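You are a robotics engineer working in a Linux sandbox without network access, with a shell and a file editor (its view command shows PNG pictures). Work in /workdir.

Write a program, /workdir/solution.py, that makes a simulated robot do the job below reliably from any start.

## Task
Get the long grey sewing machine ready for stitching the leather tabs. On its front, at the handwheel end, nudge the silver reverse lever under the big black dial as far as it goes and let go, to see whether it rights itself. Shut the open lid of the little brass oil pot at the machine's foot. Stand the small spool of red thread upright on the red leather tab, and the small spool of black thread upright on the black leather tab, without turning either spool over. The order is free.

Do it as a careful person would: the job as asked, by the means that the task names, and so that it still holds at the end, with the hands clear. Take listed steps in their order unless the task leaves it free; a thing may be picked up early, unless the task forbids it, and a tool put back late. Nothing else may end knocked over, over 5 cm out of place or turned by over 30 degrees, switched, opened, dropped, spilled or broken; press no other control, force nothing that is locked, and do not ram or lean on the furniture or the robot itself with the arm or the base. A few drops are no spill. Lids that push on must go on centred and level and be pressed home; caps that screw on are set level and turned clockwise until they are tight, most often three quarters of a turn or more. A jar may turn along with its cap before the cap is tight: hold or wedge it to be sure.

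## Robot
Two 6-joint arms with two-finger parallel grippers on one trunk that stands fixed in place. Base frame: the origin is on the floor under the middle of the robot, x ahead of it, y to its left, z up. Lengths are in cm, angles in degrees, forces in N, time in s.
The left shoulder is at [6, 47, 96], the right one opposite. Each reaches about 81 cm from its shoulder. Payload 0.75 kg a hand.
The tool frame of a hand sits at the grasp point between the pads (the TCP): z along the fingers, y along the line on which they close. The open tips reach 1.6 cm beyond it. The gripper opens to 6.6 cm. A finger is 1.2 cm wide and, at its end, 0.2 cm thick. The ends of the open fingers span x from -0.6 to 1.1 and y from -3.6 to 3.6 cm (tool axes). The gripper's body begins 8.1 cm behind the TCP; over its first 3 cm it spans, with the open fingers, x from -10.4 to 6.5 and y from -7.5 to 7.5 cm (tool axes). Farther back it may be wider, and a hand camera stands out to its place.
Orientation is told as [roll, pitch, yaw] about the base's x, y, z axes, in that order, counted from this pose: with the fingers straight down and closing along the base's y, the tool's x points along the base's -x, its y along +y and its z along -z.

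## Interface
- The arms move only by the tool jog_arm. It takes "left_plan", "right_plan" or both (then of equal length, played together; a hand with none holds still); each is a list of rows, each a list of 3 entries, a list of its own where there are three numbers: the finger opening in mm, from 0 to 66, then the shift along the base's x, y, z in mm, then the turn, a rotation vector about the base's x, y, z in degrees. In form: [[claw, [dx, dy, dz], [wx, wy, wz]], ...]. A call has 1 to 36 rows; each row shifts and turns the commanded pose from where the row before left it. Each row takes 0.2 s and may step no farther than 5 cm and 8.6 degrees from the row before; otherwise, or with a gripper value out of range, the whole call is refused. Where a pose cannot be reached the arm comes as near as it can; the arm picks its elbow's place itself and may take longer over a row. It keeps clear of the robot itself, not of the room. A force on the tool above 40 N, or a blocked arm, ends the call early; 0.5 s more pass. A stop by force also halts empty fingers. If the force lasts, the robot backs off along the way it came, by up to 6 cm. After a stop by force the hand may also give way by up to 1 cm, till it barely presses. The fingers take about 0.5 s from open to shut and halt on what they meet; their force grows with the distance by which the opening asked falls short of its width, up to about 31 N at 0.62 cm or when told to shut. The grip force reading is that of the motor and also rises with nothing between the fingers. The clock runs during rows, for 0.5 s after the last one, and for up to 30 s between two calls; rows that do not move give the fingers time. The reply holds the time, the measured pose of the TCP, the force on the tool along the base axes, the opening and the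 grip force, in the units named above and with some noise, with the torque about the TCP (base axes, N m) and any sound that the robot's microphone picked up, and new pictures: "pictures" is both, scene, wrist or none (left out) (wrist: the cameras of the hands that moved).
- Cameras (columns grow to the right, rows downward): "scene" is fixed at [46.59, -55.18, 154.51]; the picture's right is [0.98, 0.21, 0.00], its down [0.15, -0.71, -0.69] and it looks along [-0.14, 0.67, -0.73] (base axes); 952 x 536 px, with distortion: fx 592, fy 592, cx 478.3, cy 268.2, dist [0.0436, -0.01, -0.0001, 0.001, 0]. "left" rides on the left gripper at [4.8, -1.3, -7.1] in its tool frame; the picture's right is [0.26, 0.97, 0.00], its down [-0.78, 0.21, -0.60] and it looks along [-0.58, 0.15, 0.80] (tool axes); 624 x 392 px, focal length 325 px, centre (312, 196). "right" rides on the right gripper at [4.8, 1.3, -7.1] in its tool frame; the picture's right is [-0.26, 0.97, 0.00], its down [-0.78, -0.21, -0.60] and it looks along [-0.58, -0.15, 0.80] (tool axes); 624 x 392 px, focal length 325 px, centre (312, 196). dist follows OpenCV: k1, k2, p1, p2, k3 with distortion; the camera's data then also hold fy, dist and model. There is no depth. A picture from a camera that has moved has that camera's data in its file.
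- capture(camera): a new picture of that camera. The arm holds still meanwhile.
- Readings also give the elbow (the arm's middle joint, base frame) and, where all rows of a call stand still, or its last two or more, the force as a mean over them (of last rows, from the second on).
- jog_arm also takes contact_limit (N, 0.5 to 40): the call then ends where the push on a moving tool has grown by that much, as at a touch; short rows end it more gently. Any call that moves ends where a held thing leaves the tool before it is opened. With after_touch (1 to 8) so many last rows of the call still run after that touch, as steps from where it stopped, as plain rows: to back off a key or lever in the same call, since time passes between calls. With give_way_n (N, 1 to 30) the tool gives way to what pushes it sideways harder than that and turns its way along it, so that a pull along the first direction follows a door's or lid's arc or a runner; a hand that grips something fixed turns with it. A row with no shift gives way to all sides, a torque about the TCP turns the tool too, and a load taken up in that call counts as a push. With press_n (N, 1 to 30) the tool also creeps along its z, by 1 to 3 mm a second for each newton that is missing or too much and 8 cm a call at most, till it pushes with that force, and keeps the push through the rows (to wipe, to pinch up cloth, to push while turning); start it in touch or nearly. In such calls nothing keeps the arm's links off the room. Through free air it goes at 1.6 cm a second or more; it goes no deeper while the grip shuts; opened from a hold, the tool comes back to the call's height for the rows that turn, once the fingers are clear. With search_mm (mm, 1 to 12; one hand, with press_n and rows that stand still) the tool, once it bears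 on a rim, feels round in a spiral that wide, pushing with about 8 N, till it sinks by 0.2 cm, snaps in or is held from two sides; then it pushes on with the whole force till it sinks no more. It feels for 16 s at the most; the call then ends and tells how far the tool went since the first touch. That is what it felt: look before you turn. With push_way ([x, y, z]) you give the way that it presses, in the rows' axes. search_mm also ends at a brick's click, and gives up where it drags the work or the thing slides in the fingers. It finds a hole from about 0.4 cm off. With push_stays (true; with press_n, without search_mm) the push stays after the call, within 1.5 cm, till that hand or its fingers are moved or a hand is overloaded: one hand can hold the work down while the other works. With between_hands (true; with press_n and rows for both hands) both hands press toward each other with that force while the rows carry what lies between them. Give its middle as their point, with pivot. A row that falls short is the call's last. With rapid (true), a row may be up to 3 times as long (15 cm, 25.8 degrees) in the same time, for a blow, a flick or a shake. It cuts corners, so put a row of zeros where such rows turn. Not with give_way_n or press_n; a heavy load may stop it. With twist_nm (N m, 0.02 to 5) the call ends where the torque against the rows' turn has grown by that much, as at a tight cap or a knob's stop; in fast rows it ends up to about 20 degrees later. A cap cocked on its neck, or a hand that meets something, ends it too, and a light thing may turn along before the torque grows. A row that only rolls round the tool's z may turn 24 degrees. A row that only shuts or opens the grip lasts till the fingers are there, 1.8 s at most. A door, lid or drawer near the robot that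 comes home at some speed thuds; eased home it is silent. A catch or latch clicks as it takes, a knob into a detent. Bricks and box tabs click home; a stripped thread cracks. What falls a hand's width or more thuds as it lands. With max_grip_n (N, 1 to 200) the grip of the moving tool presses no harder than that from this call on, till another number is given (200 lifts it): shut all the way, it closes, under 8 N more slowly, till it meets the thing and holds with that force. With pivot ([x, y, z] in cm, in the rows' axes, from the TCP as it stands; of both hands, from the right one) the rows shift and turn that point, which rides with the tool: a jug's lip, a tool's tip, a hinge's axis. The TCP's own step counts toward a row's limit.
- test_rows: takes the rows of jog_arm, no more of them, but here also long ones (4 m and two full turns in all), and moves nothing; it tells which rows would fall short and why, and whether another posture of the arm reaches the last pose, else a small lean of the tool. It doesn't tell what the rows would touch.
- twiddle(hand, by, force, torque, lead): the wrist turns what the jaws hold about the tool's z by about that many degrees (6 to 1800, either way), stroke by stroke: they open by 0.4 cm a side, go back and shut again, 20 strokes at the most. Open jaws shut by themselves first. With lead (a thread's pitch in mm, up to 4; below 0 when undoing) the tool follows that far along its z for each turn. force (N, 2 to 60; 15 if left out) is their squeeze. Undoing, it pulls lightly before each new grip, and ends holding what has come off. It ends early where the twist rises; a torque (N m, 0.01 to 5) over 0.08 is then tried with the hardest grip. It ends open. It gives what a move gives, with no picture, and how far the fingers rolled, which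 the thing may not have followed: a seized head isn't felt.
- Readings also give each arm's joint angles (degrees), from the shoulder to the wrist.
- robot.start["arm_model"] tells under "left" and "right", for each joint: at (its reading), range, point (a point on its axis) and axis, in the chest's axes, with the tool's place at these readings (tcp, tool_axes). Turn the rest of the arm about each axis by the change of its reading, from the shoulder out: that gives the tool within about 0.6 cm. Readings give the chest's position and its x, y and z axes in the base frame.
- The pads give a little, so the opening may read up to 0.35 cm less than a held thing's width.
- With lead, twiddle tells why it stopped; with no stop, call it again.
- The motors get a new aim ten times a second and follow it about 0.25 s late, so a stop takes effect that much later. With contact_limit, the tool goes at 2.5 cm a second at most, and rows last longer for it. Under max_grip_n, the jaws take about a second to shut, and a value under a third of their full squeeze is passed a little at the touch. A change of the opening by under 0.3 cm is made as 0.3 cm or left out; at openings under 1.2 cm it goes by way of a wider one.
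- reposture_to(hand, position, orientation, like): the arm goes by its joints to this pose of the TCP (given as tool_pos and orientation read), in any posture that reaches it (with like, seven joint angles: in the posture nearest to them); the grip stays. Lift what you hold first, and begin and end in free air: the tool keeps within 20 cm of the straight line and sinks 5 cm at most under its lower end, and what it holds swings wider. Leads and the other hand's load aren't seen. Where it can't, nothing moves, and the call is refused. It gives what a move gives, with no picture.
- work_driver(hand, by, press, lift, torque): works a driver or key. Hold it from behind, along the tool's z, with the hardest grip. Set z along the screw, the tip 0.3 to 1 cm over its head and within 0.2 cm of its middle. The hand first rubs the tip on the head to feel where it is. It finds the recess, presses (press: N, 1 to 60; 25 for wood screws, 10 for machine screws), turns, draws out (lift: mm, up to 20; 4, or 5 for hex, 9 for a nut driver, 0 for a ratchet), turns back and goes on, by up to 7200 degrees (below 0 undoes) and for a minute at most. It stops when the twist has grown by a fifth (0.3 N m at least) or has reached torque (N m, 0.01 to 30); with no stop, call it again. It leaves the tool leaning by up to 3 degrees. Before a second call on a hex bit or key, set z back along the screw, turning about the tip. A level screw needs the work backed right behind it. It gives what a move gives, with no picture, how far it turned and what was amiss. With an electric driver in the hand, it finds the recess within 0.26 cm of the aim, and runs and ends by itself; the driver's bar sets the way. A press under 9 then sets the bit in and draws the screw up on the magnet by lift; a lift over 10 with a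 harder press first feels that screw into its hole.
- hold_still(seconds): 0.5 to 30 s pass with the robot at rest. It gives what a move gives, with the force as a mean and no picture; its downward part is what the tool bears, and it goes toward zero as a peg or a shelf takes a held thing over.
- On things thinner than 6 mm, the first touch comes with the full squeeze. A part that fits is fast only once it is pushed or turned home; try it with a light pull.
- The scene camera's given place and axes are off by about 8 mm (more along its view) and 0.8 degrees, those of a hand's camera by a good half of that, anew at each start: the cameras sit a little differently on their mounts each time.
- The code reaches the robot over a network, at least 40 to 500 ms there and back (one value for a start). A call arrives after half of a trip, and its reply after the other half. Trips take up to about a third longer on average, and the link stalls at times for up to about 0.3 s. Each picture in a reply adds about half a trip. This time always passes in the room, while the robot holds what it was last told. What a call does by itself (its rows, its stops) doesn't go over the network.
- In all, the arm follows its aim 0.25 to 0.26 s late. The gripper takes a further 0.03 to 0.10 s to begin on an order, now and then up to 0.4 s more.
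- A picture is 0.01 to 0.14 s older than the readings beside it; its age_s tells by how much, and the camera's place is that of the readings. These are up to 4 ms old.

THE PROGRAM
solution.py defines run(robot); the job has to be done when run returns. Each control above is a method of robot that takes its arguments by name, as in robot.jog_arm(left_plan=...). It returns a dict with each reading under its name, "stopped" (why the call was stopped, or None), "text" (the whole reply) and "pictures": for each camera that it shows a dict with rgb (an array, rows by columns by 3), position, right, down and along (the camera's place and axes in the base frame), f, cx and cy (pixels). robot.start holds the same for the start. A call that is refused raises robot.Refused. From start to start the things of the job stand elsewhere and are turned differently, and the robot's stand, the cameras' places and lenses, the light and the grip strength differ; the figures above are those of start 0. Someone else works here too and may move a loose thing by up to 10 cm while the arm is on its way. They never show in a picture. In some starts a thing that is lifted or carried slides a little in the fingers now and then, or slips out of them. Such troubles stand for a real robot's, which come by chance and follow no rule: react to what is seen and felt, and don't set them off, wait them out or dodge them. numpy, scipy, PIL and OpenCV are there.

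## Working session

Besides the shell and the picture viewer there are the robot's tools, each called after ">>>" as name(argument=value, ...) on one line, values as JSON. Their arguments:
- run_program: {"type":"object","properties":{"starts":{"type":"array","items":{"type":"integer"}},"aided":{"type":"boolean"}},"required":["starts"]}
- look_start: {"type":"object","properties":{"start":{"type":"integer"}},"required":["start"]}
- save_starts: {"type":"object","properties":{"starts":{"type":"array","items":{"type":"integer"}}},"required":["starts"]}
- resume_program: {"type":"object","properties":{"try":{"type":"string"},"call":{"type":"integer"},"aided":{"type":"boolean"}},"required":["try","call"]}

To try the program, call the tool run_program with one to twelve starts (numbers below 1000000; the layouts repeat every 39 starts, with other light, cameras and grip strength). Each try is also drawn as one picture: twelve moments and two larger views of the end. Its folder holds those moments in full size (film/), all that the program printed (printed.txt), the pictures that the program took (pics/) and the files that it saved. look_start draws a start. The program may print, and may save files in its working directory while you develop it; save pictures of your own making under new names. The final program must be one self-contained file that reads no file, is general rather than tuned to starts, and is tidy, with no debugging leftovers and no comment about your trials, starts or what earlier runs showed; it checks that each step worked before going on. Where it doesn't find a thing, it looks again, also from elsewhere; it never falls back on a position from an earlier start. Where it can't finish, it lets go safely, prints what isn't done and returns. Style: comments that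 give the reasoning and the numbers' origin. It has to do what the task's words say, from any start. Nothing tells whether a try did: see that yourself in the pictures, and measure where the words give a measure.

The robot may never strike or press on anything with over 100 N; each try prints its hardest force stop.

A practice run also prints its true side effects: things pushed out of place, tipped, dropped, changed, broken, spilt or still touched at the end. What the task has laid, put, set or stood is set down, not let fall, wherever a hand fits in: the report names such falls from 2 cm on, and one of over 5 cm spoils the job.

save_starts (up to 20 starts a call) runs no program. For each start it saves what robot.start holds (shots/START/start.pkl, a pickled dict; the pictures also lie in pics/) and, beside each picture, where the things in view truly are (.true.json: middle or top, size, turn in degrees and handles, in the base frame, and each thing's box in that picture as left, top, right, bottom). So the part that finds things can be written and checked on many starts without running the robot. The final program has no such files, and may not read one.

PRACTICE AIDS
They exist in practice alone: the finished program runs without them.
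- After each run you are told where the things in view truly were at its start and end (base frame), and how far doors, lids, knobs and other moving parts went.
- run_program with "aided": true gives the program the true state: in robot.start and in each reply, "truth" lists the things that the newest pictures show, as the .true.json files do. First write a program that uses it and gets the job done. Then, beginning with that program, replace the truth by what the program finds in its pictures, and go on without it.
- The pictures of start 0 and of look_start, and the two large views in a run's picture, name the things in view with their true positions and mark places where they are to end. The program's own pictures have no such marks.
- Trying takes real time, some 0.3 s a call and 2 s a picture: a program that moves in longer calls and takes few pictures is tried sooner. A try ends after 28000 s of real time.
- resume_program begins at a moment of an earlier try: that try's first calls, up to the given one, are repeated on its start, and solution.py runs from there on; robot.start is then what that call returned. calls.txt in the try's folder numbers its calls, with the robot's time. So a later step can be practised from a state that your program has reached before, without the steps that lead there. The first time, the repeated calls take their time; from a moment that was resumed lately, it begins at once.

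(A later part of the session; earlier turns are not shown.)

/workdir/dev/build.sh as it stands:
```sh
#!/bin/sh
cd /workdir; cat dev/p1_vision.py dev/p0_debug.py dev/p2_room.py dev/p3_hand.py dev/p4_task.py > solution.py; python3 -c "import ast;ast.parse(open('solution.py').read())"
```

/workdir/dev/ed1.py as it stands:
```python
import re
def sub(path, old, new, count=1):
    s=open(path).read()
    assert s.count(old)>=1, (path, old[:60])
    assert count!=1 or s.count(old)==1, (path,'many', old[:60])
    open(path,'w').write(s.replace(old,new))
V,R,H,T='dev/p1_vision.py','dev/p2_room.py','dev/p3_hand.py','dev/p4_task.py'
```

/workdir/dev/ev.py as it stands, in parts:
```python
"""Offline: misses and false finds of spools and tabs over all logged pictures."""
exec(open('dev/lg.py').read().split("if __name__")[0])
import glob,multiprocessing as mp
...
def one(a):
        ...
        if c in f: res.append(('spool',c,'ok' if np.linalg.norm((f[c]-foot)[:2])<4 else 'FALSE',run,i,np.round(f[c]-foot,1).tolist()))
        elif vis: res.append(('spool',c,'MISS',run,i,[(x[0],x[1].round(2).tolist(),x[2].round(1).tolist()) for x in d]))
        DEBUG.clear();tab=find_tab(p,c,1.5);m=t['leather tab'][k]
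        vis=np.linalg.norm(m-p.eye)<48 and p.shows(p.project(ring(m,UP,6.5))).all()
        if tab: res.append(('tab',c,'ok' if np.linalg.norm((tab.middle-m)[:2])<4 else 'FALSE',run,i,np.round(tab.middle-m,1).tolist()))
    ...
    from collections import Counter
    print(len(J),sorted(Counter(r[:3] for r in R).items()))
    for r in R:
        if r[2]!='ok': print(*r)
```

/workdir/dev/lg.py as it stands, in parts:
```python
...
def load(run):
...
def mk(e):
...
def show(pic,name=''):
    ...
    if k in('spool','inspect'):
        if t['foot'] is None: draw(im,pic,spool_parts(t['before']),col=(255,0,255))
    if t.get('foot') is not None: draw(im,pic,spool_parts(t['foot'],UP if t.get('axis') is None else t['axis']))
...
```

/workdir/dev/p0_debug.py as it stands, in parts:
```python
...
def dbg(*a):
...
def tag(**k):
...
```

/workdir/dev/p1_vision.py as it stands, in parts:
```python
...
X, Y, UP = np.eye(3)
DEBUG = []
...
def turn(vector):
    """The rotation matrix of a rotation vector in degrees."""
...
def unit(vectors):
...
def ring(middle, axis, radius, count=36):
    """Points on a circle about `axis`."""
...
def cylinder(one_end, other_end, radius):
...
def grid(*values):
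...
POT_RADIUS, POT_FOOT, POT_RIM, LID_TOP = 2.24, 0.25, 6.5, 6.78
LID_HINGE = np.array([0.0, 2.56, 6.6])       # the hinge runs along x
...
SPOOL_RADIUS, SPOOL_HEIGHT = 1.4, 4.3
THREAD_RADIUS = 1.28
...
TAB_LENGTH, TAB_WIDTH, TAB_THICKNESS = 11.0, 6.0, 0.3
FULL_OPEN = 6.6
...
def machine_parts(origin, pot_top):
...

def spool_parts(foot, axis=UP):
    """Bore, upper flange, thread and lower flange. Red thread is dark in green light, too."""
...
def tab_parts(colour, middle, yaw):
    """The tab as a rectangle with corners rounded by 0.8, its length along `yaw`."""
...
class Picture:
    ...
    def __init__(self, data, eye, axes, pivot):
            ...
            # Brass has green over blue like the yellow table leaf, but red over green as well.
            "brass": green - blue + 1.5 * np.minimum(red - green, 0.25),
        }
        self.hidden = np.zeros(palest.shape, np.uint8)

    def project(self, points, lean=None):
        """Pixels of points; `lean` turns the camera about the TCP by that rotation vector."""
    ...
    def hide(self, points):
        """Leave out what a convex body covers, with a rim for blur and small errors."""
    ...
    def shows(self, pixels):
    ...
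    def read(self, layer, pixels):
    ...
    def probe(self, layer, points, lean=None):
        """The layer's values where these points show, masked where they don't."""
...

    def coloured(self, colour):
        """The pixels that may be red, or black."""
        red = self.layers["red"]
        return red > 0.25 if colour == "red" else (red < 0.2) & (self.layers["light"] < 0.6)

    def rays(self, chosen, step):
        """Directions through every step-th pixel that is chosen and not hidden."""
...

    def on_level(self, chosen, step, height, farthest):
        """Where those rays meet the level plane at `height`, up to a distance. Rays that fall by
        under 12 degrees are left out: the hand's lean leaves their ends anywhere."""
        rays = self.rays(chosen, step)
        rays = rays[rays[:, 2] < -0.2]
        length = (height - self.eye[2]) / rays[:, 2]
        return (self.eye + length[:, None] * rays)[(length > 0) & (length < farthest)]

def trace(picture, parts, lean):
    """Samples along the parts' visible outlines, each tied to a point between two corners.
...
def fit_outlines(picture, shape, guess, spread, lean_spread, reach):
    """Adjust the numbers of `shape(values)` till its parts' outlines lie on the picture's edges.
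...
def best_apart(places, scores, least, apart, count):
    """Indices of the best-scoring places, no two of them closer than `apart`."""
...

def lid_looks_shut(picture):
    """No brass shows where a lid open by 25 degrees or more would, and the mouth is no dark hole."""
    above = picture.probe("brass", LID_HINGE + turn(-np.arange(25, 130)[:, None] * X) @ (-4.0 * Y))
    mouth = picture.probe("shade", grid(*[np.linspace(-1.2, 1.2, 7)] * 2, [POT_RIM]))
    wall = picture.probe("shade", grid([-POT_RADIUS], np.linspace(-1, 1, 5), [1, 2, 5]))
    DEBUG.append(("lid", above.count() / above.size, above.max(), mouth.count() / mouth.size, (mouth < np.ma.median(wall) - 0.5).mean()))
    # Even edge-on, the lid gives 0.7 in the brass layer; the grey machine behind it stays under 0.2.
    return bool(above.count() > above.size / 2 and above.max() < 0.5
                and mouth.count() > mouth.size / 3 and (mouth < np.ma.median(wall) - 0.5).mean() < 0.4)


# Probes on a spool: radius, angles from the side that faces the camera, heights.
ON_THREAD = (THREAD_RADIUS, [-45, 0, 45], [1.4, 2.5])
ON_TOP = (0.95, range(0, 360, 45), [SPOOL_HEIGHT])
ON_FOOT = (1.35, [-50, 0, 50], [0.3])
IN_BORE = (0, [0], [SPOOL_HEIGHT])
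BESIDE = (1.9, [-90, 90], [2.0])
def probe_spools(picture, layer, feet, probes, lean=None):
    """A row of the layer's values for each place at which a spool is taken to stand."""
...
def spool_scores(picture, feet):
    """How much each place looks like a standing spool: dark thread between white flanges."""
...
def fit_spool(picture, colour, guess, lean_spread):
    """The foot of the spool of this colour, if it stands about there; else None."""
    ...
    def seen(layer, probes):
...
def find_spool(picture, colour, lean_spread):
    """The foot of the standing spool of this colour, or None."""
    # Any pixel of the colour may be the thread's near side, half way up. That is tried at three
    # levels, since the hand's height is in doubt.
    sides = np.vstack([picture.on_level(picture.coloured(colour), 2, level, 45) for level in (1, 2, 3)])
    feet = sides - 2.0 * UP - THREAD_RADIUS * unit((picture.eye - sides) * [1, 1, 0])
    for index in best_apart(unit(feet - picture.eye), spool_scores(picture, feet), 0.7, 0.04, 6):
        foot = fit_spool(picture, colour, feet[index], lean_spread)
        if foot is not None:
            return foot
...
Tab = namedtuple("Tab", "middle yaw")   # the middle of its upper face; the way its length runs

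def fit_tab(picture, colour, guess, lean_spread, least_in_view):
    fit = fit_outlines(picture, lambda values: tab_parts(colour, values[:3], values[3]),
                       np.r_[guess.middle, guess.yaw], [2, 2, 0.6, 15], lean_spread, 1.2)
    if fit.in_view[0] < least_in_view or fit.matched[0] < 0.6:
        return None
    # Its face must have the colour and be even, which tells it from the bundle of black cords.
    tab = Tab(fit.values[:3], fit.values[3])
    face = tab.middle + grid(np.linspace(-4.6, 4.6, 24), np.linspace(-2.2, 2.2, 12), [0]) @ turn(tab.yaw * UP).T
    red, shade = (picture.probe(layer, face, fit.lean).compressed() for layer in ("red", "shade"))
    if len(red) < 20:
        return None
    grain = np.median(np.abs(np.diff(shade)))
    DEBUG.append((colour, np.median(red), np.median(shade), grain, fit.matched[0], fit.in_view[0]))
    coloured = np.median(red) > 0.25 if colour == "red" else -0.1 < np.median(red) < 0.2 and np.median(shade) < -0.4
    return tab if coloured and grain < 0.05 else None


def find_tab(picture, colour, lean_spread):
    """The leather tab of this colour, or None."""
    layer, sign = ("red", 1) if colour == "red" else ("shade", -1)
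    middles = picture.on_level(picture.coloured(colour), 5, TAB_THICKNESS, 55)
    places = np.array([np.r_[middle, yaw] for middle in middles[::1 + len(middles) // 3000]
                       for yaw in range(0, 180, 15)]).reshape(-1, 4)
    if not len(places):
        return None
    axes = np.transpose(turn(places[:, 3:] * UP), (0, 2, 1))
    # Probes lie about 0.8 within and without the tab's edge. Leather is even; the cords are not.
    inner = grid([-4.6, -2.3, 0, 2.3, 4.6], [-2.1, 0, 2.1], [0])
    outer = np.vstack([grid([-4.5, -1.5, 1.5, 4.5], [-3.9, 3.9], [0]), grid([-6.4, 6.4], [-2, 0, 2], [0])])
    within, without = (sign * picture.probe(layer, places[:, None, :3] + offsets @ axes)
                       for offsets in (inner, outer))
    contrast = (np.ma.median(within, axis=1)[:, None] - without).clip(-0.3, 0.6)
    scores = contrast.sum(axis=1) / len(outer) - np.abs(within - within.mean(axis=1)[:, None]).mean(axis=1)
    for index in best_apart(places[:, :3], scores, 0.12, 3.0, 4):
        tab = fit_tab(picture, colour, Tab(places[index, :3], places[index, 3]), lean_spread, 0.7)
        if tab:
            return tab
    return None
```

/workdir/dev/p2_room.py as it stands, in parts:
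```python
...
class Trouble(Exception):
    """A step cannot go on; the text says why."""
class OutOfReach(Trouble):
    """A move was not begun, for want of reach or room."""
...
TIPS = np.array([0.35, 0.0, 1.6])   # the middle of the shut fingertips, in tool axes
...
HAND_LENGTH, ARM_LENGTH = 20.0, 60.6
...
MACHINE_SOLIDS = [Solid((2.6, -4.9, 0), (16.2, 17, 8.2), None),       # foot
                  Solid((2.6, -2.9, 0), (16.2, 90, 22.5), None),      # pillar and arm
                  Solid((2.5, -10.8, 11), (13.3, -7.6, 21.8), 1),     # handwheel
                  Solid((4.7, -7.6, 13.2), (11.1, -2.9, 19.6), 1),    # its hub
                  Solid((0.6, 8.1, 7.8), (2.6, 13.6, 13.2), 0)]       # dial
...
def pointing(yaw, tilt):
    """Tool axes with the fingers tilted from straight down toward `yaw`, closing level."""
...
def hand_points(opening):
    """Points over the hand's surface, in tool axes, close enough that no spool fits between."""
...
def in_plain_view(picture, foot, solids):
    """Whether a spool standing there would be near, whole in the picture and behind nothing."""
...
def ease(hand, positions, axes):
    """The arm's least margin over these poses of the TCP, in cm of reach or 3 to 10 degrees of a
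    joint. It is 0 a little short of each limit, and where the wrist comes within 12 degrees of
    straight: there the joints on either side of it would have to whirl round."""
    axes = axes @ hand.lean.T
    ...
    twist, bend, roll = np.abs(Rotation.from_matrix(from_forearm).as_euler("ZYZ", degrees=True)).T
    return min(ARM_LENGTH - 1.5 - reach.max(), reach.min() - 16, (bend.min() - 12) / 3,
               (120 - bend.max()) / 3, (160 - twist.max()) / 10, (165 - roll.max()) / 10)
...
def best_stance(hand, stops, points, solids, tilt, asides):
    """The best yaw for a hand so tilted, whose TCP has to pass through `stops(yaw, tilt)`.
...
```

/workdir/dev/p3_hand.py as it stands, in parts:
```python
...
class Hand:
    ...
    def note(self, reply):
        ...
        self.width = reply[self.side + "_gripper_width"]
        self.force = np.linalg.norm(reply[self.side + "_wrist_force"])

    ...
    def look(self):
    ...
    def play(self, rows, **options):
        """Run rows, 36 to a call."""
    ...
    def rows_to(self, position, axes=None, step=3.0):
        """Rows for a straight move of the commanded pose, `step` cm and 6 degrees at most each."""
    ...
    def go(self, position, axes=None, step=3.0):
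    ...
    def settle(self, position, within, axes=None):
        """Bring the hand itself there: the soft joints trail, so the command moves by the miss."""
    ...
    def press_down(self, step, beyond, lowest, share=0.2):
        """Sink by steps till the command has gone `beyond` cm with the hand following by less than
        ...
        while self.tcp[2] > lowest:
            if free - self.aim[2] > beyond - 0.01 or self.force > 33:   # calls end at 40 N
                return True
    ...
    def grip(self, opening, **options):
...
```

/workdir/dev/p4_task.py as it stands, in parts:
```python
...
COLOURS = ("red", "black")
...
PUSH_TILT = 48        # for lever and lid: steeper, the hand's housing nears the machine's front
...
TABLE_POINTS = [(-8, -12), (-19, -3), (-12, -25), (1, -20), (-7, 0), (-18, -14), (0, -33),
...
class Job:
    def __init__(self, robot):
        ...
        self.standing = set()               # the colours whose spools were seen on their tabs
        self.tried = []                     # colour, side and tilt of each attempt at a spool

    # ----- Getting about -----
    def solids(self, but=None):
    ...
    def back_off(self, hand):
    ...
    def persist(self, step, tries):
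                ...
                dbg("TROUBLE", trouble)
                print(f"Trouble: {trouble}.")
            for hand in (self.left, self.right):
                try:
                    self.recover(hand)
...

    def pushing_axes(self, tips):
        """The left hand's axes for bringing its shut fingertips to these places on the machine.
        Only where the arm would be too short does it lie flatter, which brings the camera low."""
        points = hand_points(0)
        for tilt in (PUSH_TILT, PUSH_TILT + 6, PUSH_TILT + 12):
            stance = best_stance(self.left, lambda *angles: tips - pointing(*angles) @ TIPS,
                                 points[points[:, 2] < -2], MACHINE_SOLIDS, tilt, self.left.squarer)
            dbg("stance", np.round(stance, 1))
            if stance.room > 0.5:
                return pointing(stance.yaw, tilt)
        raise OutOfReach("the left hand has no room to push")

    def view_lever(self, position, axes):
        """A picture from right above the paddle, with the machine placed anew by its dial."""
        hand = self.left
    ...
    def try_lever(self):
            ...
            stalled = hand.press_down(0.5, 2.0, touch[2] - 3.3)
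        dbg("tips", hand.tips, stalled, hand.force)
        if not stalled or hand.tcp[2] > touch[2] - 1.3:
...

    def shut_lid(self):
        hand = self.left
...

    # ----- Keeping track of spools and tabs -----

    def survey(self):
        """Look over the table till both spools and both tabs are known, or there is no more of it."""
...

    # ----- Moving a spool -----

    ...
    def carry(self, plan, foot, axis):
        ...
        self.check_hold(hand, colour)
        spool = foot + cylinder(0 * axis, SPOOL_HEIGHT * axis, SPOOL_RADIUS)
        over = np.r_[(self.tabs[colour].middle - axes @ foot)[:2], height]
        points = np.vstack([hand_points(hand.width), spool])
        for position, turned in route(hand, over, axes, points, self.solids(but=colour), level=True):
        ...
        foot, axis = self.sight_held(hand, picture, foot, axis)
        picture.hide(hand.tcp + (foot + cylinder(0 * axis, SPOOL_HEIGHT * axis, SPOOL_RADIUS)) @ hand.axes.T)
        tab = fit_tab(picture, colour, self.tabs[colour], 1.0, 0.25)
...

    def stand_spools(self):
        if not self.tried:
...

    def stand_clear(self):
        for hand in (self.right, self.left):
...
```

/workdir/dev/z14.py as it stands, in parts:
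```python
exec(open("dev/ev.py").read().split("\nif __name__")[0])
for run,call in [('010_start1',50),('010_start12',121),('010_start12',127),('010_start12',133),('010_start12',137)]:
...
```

View /workdir/view/z.png

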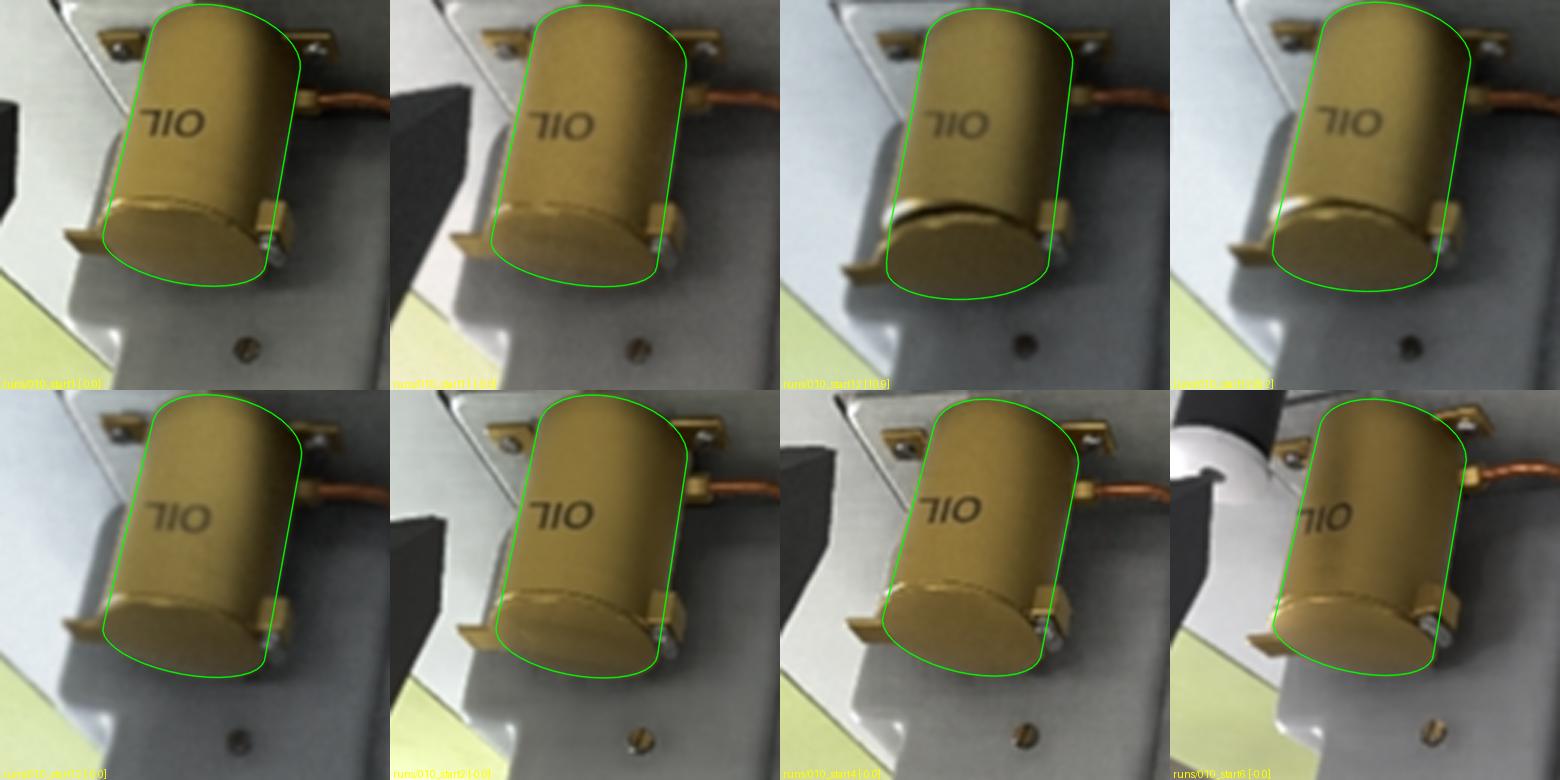

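```bash
cd /workdir && cat > dev/e.py <<'E'
exec(open('dev/ed1.py').read())
s=open(V).read()
a=s.index('def lid_looks_shut');b=s.index('# Probes on a spool')
s=s[:a]+'''def lid_looks_shut(picture):
    """No brass shows where a lid open by 25 degrees or more would, and the outline of pot and lid
    together fits an opening of under 4 degrees, which is twice what that fit errs by."""
    def shape(values):
        pot, dial = machine_parts(values[:3], POT_RIM)
        lid = (cylinder(POT_RIM * UP, LID_TOP * UP, POT_RADIUS) - LID_HINGE) @ turn(values[3] * X)
        return [pot._replace(points=np.vstack([pot.points, values[:3] + LID_HINGE + lid])), dial]

    # Even edge-on, the lid gives 0.7 in the brass layer; the grey machine behind it stays under 0.2.
    above = picture.probe("brass", LID_HINGE + turn(-np.arange(25, 130)[:, None] * X) @ (-4.0 * Y))
    fit = fit_outlines(picture, shape, [0, 0, 0, 4], [1, 1, 1, 15], 1.5, 1.0)
    DEBUG.append(("lid", above.count() / above.size, above.max(), fit.values[3], fit.matched[0], fit.in_view[0]))
    return bool(above.count() > above.size / 2 and above.max() < 0.5 and fit.values[3] < 4)


'''+s[b:]
a=s.index('def fit_tab');
s=s[:a]+'''def fit_tab(picture, colour, guess, lean_spread, least_in_view):
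    """The tab of this colour, if it lies about there; else None."""
    values = np.r_[guess.middle, guess.yaw]
    for reach in (1.5, 0.8):   # the second round frees a side that had caught on a shadow
        fit = fit_outlines(picture, lambda values: tab_parts(colour, values[:3], values[3]),
                           np.r_[values[:2], guess.middle[2], values[3]], [2, 2, 0.6, 15], lean_spread, reach)
        values = fit.values
    if fit.in_view[0] < least_in_view or fit.matched[0] < 0.6:
        return None
    # Its face must have the colour and be even: its grain is up to 0.06, the black cords' from 0.17.
    tab = Tab(values[:3], values[3])
    face = tab.middle + grid(np.linspace(-4.6, 4.6, 24), np.linspace(-2.2, 2.2, 12), [0]) @ turn(tab.yaw * UP).T
    red, shade = (picture.probe(layer, face, fit.lean).compressed() for layer in ("red", "shade"))
    if len(red) < 20:
        return None
    grain = np.median(np.abs(np.diff(shade)))
    DEBUG.append((colour, np.median(red), np.median(shade), grain, fit.matched[0], fit.in_view[0]))
    coloured = np.median(red) > 0.25 if colour == "red" else -0.1 < np.median(red) < 0.2 and np.median(shade) < -0.4
    return tab if coloured and grain < 0.09 else None


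def find_tab(picture, colour, lean_spread):
    """The leather tab of this colour, or None."""
    layer, sign = ("red", 1) if colour == "red" else ("shade", -1)
    # Seen at under 30 degrees, a tab is a mere strip, like any dark edge.
    middles = picture.on_level(picture.coloured(colour), 4, TAB_THICKNESS, 30, 55)
    places = np.array([np.r_[middle, yaw] for middle in middles[::1 + len(middles) // 3000]
                       for yaw in range(0, 180, 10)]).reshape(-1, 4)
    if not len(places):
        return None
    axes = np.transpose(turn(places[:, 3:] * UP), (0, 2, 1))
    # Probes lie about 0.8 within and without the tab's edge. Leather is even; the cords are not.
    inner = grid([-4.6, -2.3, 0, 2.3, 4.6], [-2.1, 0, 2.1], [0])
    outer = np.vstack([grid([-4.5, -1.5, 1.5, 4.5], [-3.9, 3.9], [0]), grid([-6.4, 6.4], [-2, 0, 2], [0])])
    within, without = (sign * picture.probe(layer, places[:, None, :3] + offsets @ axes)
                       for offsets in (inner, outer))
    usual = np.ma.median(within, axis=1)[:, None]
    scores = (usual - without).clip(-0.3, 0.6).sum(axis=1) / len(outer) \\
        - 1.5 * np.abs(within - usual).clip(0, 0.5).mean(axis=1)
    for index in best_apart(places[:, :3], scores, 0.12, 2.5, 5):
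        tab = fit_tab(picture, colour, Tab(places[index, :3], places[index, 3]), lean_spread, 0.6)
        if tab:
            return tab
    return None
'''
open(V,'w').write(s)
sub(V,'''    def on_level(self, chosen, step, height, farthest):
        """Where those rays meet the level plane at `height`, up to a distance. Rays that fall by
        under 12 degrees are left out: the hand's lean leaves their ends anywhere."""
        rays = self.rays(chosen, step)
        rays = rays[rays[:, 2] < -0.2]
''','''    def on_level(self, chosen, step, height, least_fall, farthest):
        """Where those of the rays that fall by so many degrees meet the level plane at `height`."""
        rays = self.rays(chosen, step)
        rays = rays[rays[:, 2] < -np.sin(np.radians(least_fall))]
''')
sub(V,'''2, level, 45) for''','''2, level, 12, 45) for''')
sub(V,'''def spool_parts(foot, axis=UP):''','''def spool_hull(foot, axis=UP):
    return cylinder(foot, foot + SPOOL_HEIGHT * axis, SPOOL_RADIUS)


def spool_parts(foot, axis=UP):''')
sub('dev/ev.py',"        DEBUG.clear();tab=find_tab(p,c,1.5)","        if c in f: p.hide(spool_hull(f[c]))\n        DEBUG.clear();tab=find_tab(p,c,1.5)")
sub('dev/ev.py',"vis=np.linalg.norm(m-p.eye)<48 and p.shows(p.project(ring(m,UP,6.5))).all()","vis=np.linalg.norm(m-p.eye)<48 and mk(e).shows(p.project(ring(m,UP,6.5))).all() and unit(m-p.eye)[2]<-.55")
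sub('dev/ev.py',"[(x[0],x[1].round(2).tolist(),x[2].round(1).tolist()) for x in d]","[(x[1][1:].round(2).tolist(),x[3].round(1).tolist()) for x in d]")

sub(R,'''    """The arm's least margin over these poses of the TCP, in cm of reach or 3 to 10 degrees of a
    joint. It is 0 a little short of each limit, and where the wrist comes within 12 degrees of
    straight: there the joints on either side of it would have to whirl round."""''','''    """The arm's least margin over these poses of the TCP, in steps of 2 cm of reach or 3 to 10
    degrees of a joint. It is 0 a little short of each limit. Near full stretch the joints' friction
    alone reads as a force that ends a move; and with the wrist within 12 degrees of straight, the
    joints on either side of it would have to whirl round."""''')
sub(R,'''    return min(ARM_LENGTH - 1.5 - reach.max(), reach.min() - 16,''','''    return min((ARM_LENGTH - 1.5 - reach.max()) / 2, (reach.min() - 16) / 2,''')
sub(H,'''        self.force = np.linalg.norm(reply[self.side + "_wrist_force"])''','''        self.lift = reply[self.side + "_wrist_force"][2]   # the upward push on the tool''')
sub(H,'''self.force > 33:   # calls end at 40 N''','''self.lift > 28:   # calls end at 40 N''')
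sub(T,'hand.force','hand.lift',2)
s=open(T).read()
a=s.index('    def pushing_axes');b=s.index('    def view_lever')
s=s[:a]+'''    def pushing_axes(self, tips):
        """The left hand's axes for bringing its shut fingertips to these places on the machine.
        A flatter hand reaches farther, but brings its camera nearer the table."""
        points = hand_points(0)
        stances = [best_stance(self.left, lambda *angles: tips - pointing(*angles) @ TIPS,
                               points[points[:, 2] < -2], MACHINE_SOLIDS, tilt, self.left.squarer)
                   for tilt in (PUSH_TILT, PUSH_TILT + 6, PUSH_TILT + 12)]
        stance = max(stances, key=lambda stance: min(stance.merit, 2.5) - 0.03 * stance.tilt)
        dbg("stance", np.round(stance, 1))
        if stance.room < 0.5:
            raise OutOfReach("the left hand has no room to push")
        return pointing(stance.yaw, stance.tilt)

'''+s[b:]
a=s.index('    def shut_lid');b=s.index('    # ----- Keeping track')
s=s[:a]+'''    def check_lid(self):
        self.lid_shut = lid_looks_shut(self.sight_machine(self.left, 27, 35, point=(0, 5.5, 8.5)))
        tag(kind="lid")
        dbg("lid looks shut", self.lid_shut, np.round(DEBUG[-1][1:], 2))
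        return self.lid_shut

    def push_lid(self):
        hand = self.left
        # The lid reaches 5.9 from its hinge; the fingertips push it at 4, a little on the near side.
        angles = np.radians([120, 100, 85, 70, 55, 40, 30])
        arc = LID_HINGE + np.c_[np.full(len(angles), -0.4), -4 * np.cos(angles), 4 * np.sin(angles)]
        behind = np.array([-0.4, 6.3, 10.3])   # in the gap between the open lid and the dial
        self.sight_machine(hand, 20, PUSH_TILT)
        axes = self.pushing_axes(np.vstack([behind, arc, arc[-1] - 1.5 * UP]))
        hand.grip(0)
        hand.go(behind + [-3.5, 0, 1] - axes @ TIPS, axes, step=1.5)
        tips = hand.axes @ TIPS
        hand.settle(behind - tips, 0.35)
        dbg("tips", hand.tips)
        lag = (hand.aim - hand.tcp) * X - 0.3 * Y
        hand.play([row for point in arc for row in hand.rows_to(point - tips + lag, step=0.5)])
        hand.press_down(0.5, 1.0, LID_TOP - 0.8 - tips[2])
        if hand.tips[2] > LID_TOP + 0.8:   # it may be a stiff hinge rather than the pot's rim
            hand.press_down(0.5, 1.5, LID_TOP - 0.8 - tips[2])
        dbg("tips", hand.tips, hand.lift)
        self.lid_shut = hand.tips[2] < LID_TOP + 1.5   # as felt; the picture has the last word
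        self.back_off(hand)
        hand.grip(FULL_OPEN)

    def shut_lid(self):
        if not self.check_lid():
            self.push_lid()
            if not self.check_lid():
                raise Trouble("the lid does not look shut")
        print("The oil pot is shut.")

'''+s[b:]
a=s.index('    def survey');b=s.index('    # ----- Moving a spool')
s=s[:a]+'''    def varied(self, tilts):
        """The tilts in an order that changes with each trouble, so that a look is not just repeated."""
        return np.roll(tilts, -self.troubles)

    def survey(self):
        """Look over the table till both spools and both tabs are known, or there is no more of it."""
        points, self.leads = self.leads + TABLE_POINTS, []
        for point in points:
            if len(self.spools) == len(self.tabs) == 2:
                return
            try:
                hand, picture = self.look_at([self.right, self.left], np.r_[point, 3], 32, self.varied([10, 18, 26]))
            except OutOfReach:
                continue
            spools = {}  # DEBUG
            for colour in COLOURS:
                foot = find_spool(picture, colour, hand.lean_spread)
                if foot is not None:
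                    self.spools.setdefault(colour, foot)
                    spools[colour] = foot  # DEBUG
                    picture.hide(spool_hull(foot))
                tab = colour not in self.tabs and find_tab(picture, colour, hand.lean_spread)
                if tab:
                    self.tabs[colour] = tab
            dbg("search", {c: np.round(f, 1).tolist() for c, f in spools.items()}, {c: np.round([*t.middle, t.yaw], 1).tolist() for c, t in self.tabs.items()})
            tag(kind="search", spools=spools, tabs={c: tuple(t) for c, t in self.tabs.items()})

    def spot_spool(self, picture, colour, leeway):
        """The spool's foot in this picture; it is trouble if that is not within `leeway` of its place."""
        before = self.spools[colour]
        foot = fit_spool(picture, colour, before, 0.7)
        if foot is None:
            foot = find_spool(picture, colour, 1.0)
        dbg("spool", colour, before, foot)
        if foot is None or np.linalg.norm(foot - before) > leeway:
            tag(kind="spool", colour=colour, before=before, foot=foot)
            del self.spools[colour]
            self.leads.append(before[:2] if foot is None else foot[:2])
            self.standing.discard(colour)
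            raise Trouble(f"the {colour} spool is not where it was")
        return foot

    def sight_spool(self, picture, colour, leeway):
        """Place a spool anew. If the other has left its place, it may now stand in the hand's way."""
        before = self.spools[colour]  # DEBUG
        self.spools[colour] = self.spot_spool(picture, colour, leeway)
        tag(kind="spool", colour=colour, before=before, foot=self.spools[colour])
        for other in set(self.spools) - {colour}:
            if in_plain_view(picture, self.spools[other], self.solids(but=other)):
                self.spot_spool(picture, other, 3.5)

    def near_tab(self, colour):
        return np.linalg.norm(self.spools[colour] - self.tabs[colour].middle) < TAB_LENGTH / 2

    def inspect(self, colour):
        """Take a close look at a tab. Tells whether its spool stands on it with its whole foot."""
        before = self.tabs[colour]
        _, picture = self.look_at([self.right, self.left], before.middle + 3 * UP, 22, self.varied([10, 20, 30]))
        near = self.near_tab(colour)
        if near:
            self.sight_spool(picture, colour, TAB_LENGTH / 2)
            picture.hide(spool_hull(self.spools[colour]))
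        tab = fit_tab(picture, colour, before, 1.0, 0.5) or find_tab(picture, colour, 1.0)
        tag(kind="inspect" if near else "tab", colour=colour, before=tuple(before), tab=tab and tuple(tab))
        dbg("tab", colour, np.r_[before], tab and np.r_[tab])
        if not tab:
            self.leads.append(self.tabs.pop(colour).middle[:2])
            raise Trouble(f"the {colour} tab is not where it was")
        self.tabs[colour] = tab
        # The way to the foot is surer than its distance, so that way is followed to the tab's level.
        way = self.spools[colour] - picture.eye
        foot = picture.eye + way * (tab.middle - picture.eye)[2] / way[2]
        along, across, _ = np.abs((foot - tab.middle) @ turn(tab.yaw * UP))
        dbg("INSPECT", colour, (foot - tab.middle) @ turn(tab.yaw * UP), near)
        rim = SPOOL_RADIUS + 0.3   # 0.3 for what the picture leaves in doubt
        if near and along + rim < TAB_LENGTH / 2 and across + rim < TAB_WIDTH / 2:
            self.standing.add(colour)
        return colour in self.standing

'''+s[b:]
a=s.index('    def stand_spools');b=s.index('    def stand_clear')
s=s[:a]+'''    def next_colour(self):
        """Spools away from their tabs come first, and of two the easier: it may be in the other's
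        way. One that has given trouble waits for the other."""
        self.survey()
        known = [colour for colour in COLOURS
                 if colour in self.spools and colour in self.tabs and colour not in self.standing]
        if not known:
            raise Trouble("a spool or a tab was not found")
        colour = min(known, key=lambda colour: (self.near_tab(colour), self.turns.count(colour),
                                                -self.plan(colour).merit))
        self.turns.append(colour)
        return colour

    def stand_spools(self):
        if not self.turns:
            # This tells the right hand its lean, and where the machine is by its own readings.
            self.persist(lambda: self.sight_machine(self.right, 30, 35), 1)
        for _ in range(8):
            colour = self.next_colour()
            if not self.inspect(colour):
                # The other spool may be knocked or moved meanwhile, so it will get another look.
                self.standing.clear()
                self.move_spool(self.check_plan(self.plan(colour)))
                self.inspect(colour)
            if len(self.standing) == 2:
                print("Both spools stand on their tabs.")
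                return
        raise Trouble("the spools do not stay on their tabs")

'''+s[b:]
open(T,'w').write(s)
sub(T,'''        self.tried = []                     # colour, side and tilt of each attempt at a spool
''','''        self.turns = []                     # the colours in the order in which they were taken up
        self.tried = []                     # colour, side and tilt of each attempt at a spool
        self.troubles = 0
''')
sub(T,'''                print(f"Trouble: {trouble}.")
''','''                print(f"Trouble: {trouble}.")
                self.troubles += 1
''')
sub(T,'''        spool = foot + cylinder(0 * axis, SPOOL_HEIGHT * axis, SPOOL_RADIUS)
''','')
sub(T,'''hand_points(hand.width), spool])''','''hand_points(hand.width), spool_hull(foot, axis)])''')
sub(T,'''(foot + cylinder(0 * axis, SPOOL_HEIGHT * axis, SPOOL_RADIUS)) @ hand.axes.T)''','''spool_hull(foot, axis) @ hand.axes.T)''')
sub('dev/lg.py',"if t['foot'] is None: draw","if t.get('foot') is None and k=='spool': draw")
E
python3 dev/e.py && sh dev/build.sh && (OMP_NUM_THREADS=1 python3 dev/ev.py | cut -c1-250) && python3 dev/z9.py | sed -n '7,24p'
```

```text
245 [(('spool', 'black', 'MISS'), 4), (('spool', 'black', 'ok'), 134), (('spool', 'red', 'ok'), 140), (('tab', 'black', 'MISS'), 18), (('tab', 'black', 'ok'), 54), (('tab', 'red', 'ok'), 61)]
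spool black MISS 008_start18 32 [([0.0, 0.12, 0.24], [-0.5, 0.0, -0.5]), ([0.26, 0.0, 0.0], [-0.6000000238418579, 0.10000000149011612, -0.6000000238418579]), ([0.16, 0.03, 0.0], [-1.0, 0.10000000149011612, -0.10000000149011612]), ([0.08, 0.18, 0.3], 
tab black MISS 009_start10 79 []
tab black MISS 009_start10 114 []
spool black MISS 009_start18 64 [([0.08, 0.15, 0.08], [-0.5, 0.0, -0.30000001192092896]), ([0.14, 0.06, 0.37], [-0.5, 0.10000000149011612, -0.5]), ([0.11, 0.18, 0.33], [-0.5, 0.10000000149011612, -0.699999988079071]), ([0.0, 0.13, 0.33], [-0.5, 0.100
tab black MISS 009_start18 122 []
tab black MISS 009_start8 119 []
tab black MISS 009_start9 119 []
spool black MISS 010_start1 97 [([0.38, 0.13, 0.0], [-1.2999999523162842, -0.6000000238418579, -0.800000011920929]), ([0.23, 0.21, 0.0], [-1.2000000476837158, -0.699999988079071, -0.0]), ([0.19, 0.21, 0.32], [-1.2999999523162842, -0.6000000238418579,
tab black MISS 010_start1 120 []
tab black MISS 010_start11 85 []
spool black MISS 010_start12 68 [([0.18, 0.47, 0.07], [-0.8999999761581421, 0.10000000149011612, -0.10000000149011612]), ([0.67, 0.15, 0.21], [-1.0, 0.10000000149011612, -0.0]), ([0.28, 0.33, 0.07], [-0.6000000238418579, 0.10000000149011612, 0.0]), (
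tab black MISS 010_start12 109 []
tab black MISS 010_start12 123 [[-0.12, -1.61, 0.18, 0.64, 1.0], [-0.07, -2.1, 0.18, 0.68, 1.0]]
tab black MISS 010_start12 125 []
tab black MISS 010_start12 127 [[-0.12, -1.67, 0.21, 0.7, 1.0]]
tab black MISS 010_start12 135 []
tab black MISS 010_start12 139 [[-0.1, -1.97, 0.19, 0.63, 1.0]]
tab black MISS 010_start12 143 [[-0.12, -1.64, 0.2, 0.69, 1.0]]
tab black MISS 010_start12 145 []
tab black MISS 010_start12 147 []
tab black MISS 010_start12 149 []
tab black MISS 010_start4 124 [[-0.12, -1.74, 0.27, 0.72, 0.91]]
 53.3  -8.4 L -28 -33 -38 | yaw  -14 t 48 | yaw  -17 t 60  R  39  41  42  44  49
 53.3  -3.4 L -25 -30 -36 | yaw  -10 t 48 | yaw  -24 t 60  R  42  43  44  46  51
 53.3   1.6 L -22 -27 -33 | yaw   -6 t 48 | yaw  -10 t 48  R  44  45  46  48  53
 53.3   6.6 L -18 -23 -29 | yaw  -12 t 48 | yaw   -7 t 48  R  46  47  48  49  54
 53.3  11.6 L -14 -18 -25 | yaw   -7 t 48 | yaw   -2 t 48  R  47  48  49  51  55
 53.3  16.6 L -18 -13 -20 | yaw   -2 t 48 | yaw   -8 t 48  R   -  60  61  52  56
 58.3  -8.4 L -34 -29 -34 | yaw  -21 t 48 | yaw  -34 t 60  R  35  37  38  39  45
 58.3  -3.4 L -31 -26 -32 | yaw   -7 t 48 | yaw  -21 t 60  R  38  39  40  42  47
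 58.3   1.6 L -18 -23 -29 | yaw  -14 t 48 | yaw  -18 t 54  R  40  41  42  44  48
 58.3   6.6 L -14 -19 -25 | yaw  -10 t 48 | yaw  -14 t 48  R  52  43  44  45  50
 58.3  11.6 L  -9 -15 -21 | yaw   -5 t 48 | yaw  -10 t 48  R   -  55  46  47  51
 58.3  16.6 L -14 -10 -16 | yaw   -0 t 48 | yaw   -5 t 48  R   -  56   -  48  52
 63.3  -8.4 L -30 -26 -41 | yaw  -18 t 54 |      none       R  32  33  34  35  40
 63.3  -3.4 L -27 -23 -28 | yaw  -15 t 48 | yaw  -28 t 60  R  34  35  36  38  42
 63.3   1.6 L -24 -20 -25 | yaw  -11 t 48 | yaw  -15 t 60  R  47  38  39  40  44
 63.3   6.6 L -20 -16 -21 | yaw   -7 t 48 | yaw  -11 t 54  R  49  40  41  42  46
 63.3  11.6 L -16 -12 -17 | yaw   -3 t 48 | yaw   -7 t 48  R   -  52   -  44  48
 63.3  16.6 L -11  -7 -13 | yaw    1 t 48 | yaw   -3 t 48  R   -   -   -  55  49
```

```bash
cd /workdir && cat > dev/e.py <<'E'
exec(open('dev/ed1.py').read())
sub(V,'''    def coloured(self, colour):
        """The pixels that may be red, or black."""
        red = self.layers["red"]
        return red > 0.25 if colour == "red" else (red < 0.2) & (self.layers["light"] < 0.6)

''','')
sub(V,'''            "brass": green - blue + 1.5 * np.minimum(red - green, 0.25),
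''','''            "brass": green - blue + 1.5 * np.minimum(red - green, 0.25),
            "may be red": 1.0 * (red - green > 0.25),
            "may be black": 1.0 * (red - green < 0.2) * (rgb[..., 1] < 0.6),
''')
s=open(V).read()
a=s.index('    def on_level');b=s.index('def trace')
s=s[:a].rstrip()+'\n\n\n'+s[b:]
open(V,'w').write(s)
sub(V,'''    # Any pixel of the colour may be the thread's near side, half way up. That is tried at three
    # levels, since the hand's height is in doubt.
    sides = np.vstack([picture.on_level(picture.coloured(colour), 2, level, 12, 45) for level in (1, 2, 3)])
''','''    # Any pixel of the colour may be the thread's near side, half way up. That is tried at three
    # levels, since the hand's height is in doubt. Far off and at a graze, too little is seen.
    rays = picture.rays(picture.layers["may be " + colour] > 0.5, 2)
    rays = rays[rays[:, 2] < -0.2]
    sides = np.vstack([picture.eye + rays * (level - picture.eye[2]) / rays[:, 2:] for level in (1, 2, 3)])
    sides = sides[np.linalg.norm(sides - picture.eye, axis=1) < 45]
''')
sub(V,'''    # Seen at under 30 degrees, a tab is a mere strip, like any dark edge.
    middles = picture.on_level(picture.coloured(colour), 4, TAB_THICKNESS, 30, 55)
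    places = np.array([np.r_[middle, yaw] for middle in middles[::1 + len(middles) // 3000]
                       for yaw in range(0, 180, 10)]).reshape(-1, 4)
''','''    middles = np.r_[picture.eye[:2], TAB_THICKNESS] + grid(*[np.arange(-45, 45, 0.8)] * 2, [0])
    share = picture.probe("may be " + colour, middles[:, None] + ring(0, UP, 2.4, 8)).mean(axis=1)
    steep = unit(middles - picture.eye)[:, 2] < -0.5   # seen flatter, a tab is a strip like any dark edge
    places = np.array([np.r_[middle, yaw] for middle in middles[steep & (share.filled(0) > 0.5)]
                       for yaw in range(0, 180, 10)]).reshape(-1, 4)
''')
E
python3 dev/e.py && sh dev/build.sh && (OMP_NUM_THREADS=1 python3 dev/ev.py | cut -c1-150); python3 dev/z11.py 008_start18:32:sb 009_start18:64:sb 010_start1:97:sb 010_start12:68:sb >/dev/null
```

```text
245 [(('spool', 'black', 'MISS'), 3), (('spool', 'black', 'ok'), 135), (('spool', 'red', 'ok'), 140), (('tab', 'black', 'ok'), 73), (('tab', 'red', 'o
spool black MISS 008_start18 32 [([0.43, 0.38, 0.0], [-1.600000023841858, -1.2999999523162842, 0.0]), ([0.0, 0.12, 0.24], [-0.5, 0.0, -0.5]), ([0.26, 
spool black MISS 010_start1 97 [([0.38, 0.13, 0.0], [-1.2999999523162842, -0.6000000238418579, -0.800000011920929]), ([0.23, 0.21, 0.0], [-1.200000047
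spool black MISS 010_start12 68 [([0.18, 0.47, 0.07], [-0.8999999761581421, 0.10000000149011612, -0.10000000149011612]), ([0.67, 0.15, 0.21], [-1.0, 0
```

View /workdir/view/z.png

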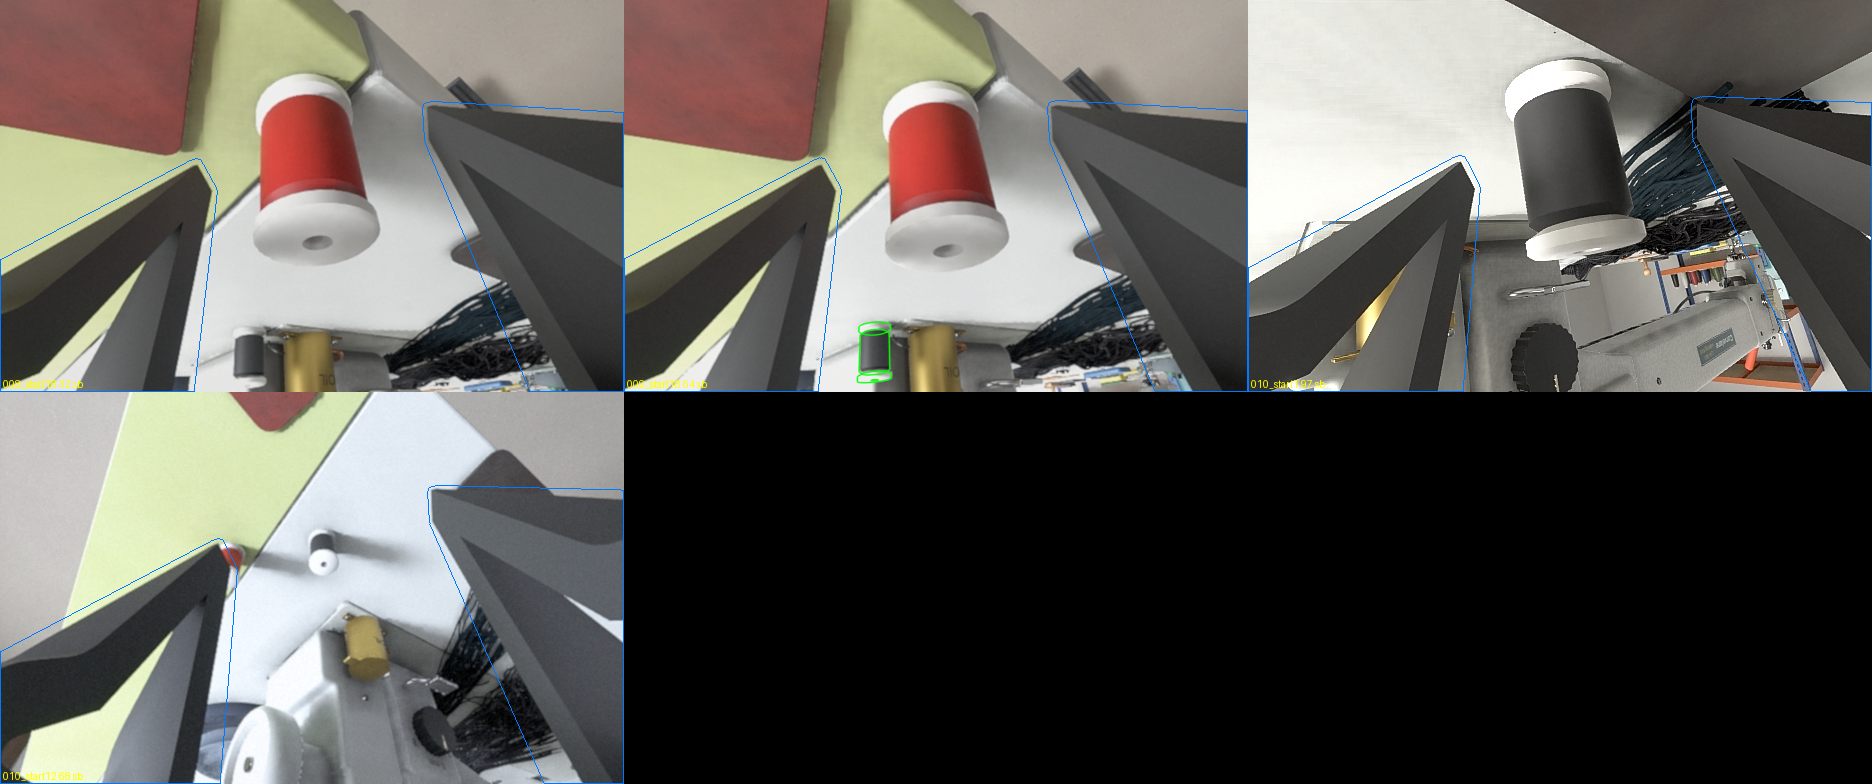

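```bash
cd /workdir && cat > dev/z14.py <<'E'
exec(open("dev/ev.py").read().split("\nif __name__")[0])
L,P=load('runs/010_start12');e=[e for e in P if e[4]==68][0];picture=mk(e)
rays = picture.rays(picture.layers["may be black"] > 0.5, 2);rays = rays[rays[:, 2] < -0.2]
sides = np.vstack([picture.eye + rays * (level - picture.eye[2]) / rays[:, 2:] for level in (1, 2, 3)])
feet = sides - 2.0 * UP - THREAD_RADIUS * unit((picture.eye - sides) * [1, 1, 0]);s=spool_scores(picture,feet)
uv=picture.project(feet+4.3*UP)
for i in best_apart(unit(feet-picture.eye),s,.5,.02,10):
    f=fit_spool(picture,'black',feet[i],1.5)
    print(uv[i].round(),feet[i].round(1),round(s[i],2),f,DEBUG[-1][1].round(2),[probe_spools(picture,'shade',feet[i][None],q)[0].round(1).tolist() for q in(ON_THREAD,ON_TOP,ON_FOOT)] if abs(uv[i][0]-323)<8 else '')
i=np.linalg.norm(uv-[323,171],axis=1).argmin();print(uv[i],feet[i],s[i],fit_spool(picture,'black',feet[i],1.5),DEBUG[-1],[probe_spools(picture,'shade',feet[i][None],q)[0].astype(float).round(1).tolist() for q in(ON_THREAD,ON_TOP,ON_FOOT,IN_BORE,BESIDE)])
E
python3 dev/z14.py | cut -c1-420
```

```text
[240. 186.] [ -2.2 -17.2   0. ] 1.52 None [0.88 0.18 0.47 0.07] 
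[335. 173.] [ -8.9 -11.3   1. ] 1.47 None [0.88 0.67 0.15 0.21] 
[326. 173.] [ -7.2 -10.9  -1. ] 1.43 [ -6.76597598 -11.11453817  -1.78392392] [1.   0.75 0.89 0.54] [[-1.100000023841858, -1.2000000476837158, -1.2000000476837158, -1.100000023841858, -0.8999999761581421, -0.8999999761581421], [0.10000000149011612, 0.10000000149011612, 0.10000000149011612, 0.10000000149011612, 0.0, -0.20000000298023224, -0.20000000298023224, 0.0], [-0.5, 0.0, 0.10000000149011612]]
[454. 327.] [ 5.8 25.5  1. ] 1.39 None [0.   0.47 0.18 0.25] 
[462. 318.] [ 5.4 28.4 -1. ] 1.32 None [0.   0.43 0.5  0.25] 
[253. 191.] [ -3.2 -16.3   1. ] 1.07 None [0.   0.4  0.29 0.13] 
[264. 193.] [ -3.5 -15.3   1. ] 0.94 None [0.   0.28 0.33 0.07] 
[478. 300.] [ 0.4 25.4 -1. ] 0.9 None [0.   0.75 0.25 0.33] 
[501. 376.] [20.2 64.5 -1. ] 0.9 None [0.   0.56 0.23 0.8 ] 
[352. 177.] [-8.8 -9.   0. ] 0.82 None [0.   0.34 0.48 0.15] 
[323.52758561 170.93299824] [ -7.30227976 -11.17334517  -1.        ] 0.2028444021940231 [ -6.78878435 -11.15309638  -1.77276359] ('black', array([1.        , 0.75      , 0.89473684, 0.53846154]), array([1., 1., 1., 1.]), array([-1.1086233,  0.1023041,  0.0589627], dtype=float32)) [[-1.2, -1.2, -0.8, -1.1, -0.2, -0.8], [0.1, 0.1, 0.1, 0.1, 0.1, -0.0, -0.0, 0.1], [-0.4, -0.0, -0.0], [-0.6], [-0.9, -0.0]]
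```

```bash
cd /workdir && cat > dev/e.py <<'E'
exec(open('dev/ed1.py').read())
sub(V,"0.7, 0.04, 6):","0.7, 0.025, 8):")
sub(V,"[-45, 0, 45], [1.4, 2.5])","[-40, 0, 40], [1.6, 2.5])")
sub('dev/ev.py',"print(len(J),sorted(Counter(r[:3] for r in R).items()))","print(len(J),*[' '.join(k)+f'={v}' for k,v in sorted(Counter(r[:3] for r in R).items())],sep='; ')")
sub('dev/ev.py',"if r[2]!='ok': print(*r)","if r[2]!='ok': print(*r[:5],r[5] if r[2]=='FALSE' else '')")
E
python3 dev/e.py && sh dev/build.sh && (OMP_NUM_THREADS=1 python3 dev/ev.py | cut -c1-200)
```

```text
245; spool black MISS=2; spool black ok=137; spool red ok=140; tab black ok=73; tab red ok=61
spool black MISS 008_start18 32 
spool black MISS 010_start1 97 
```

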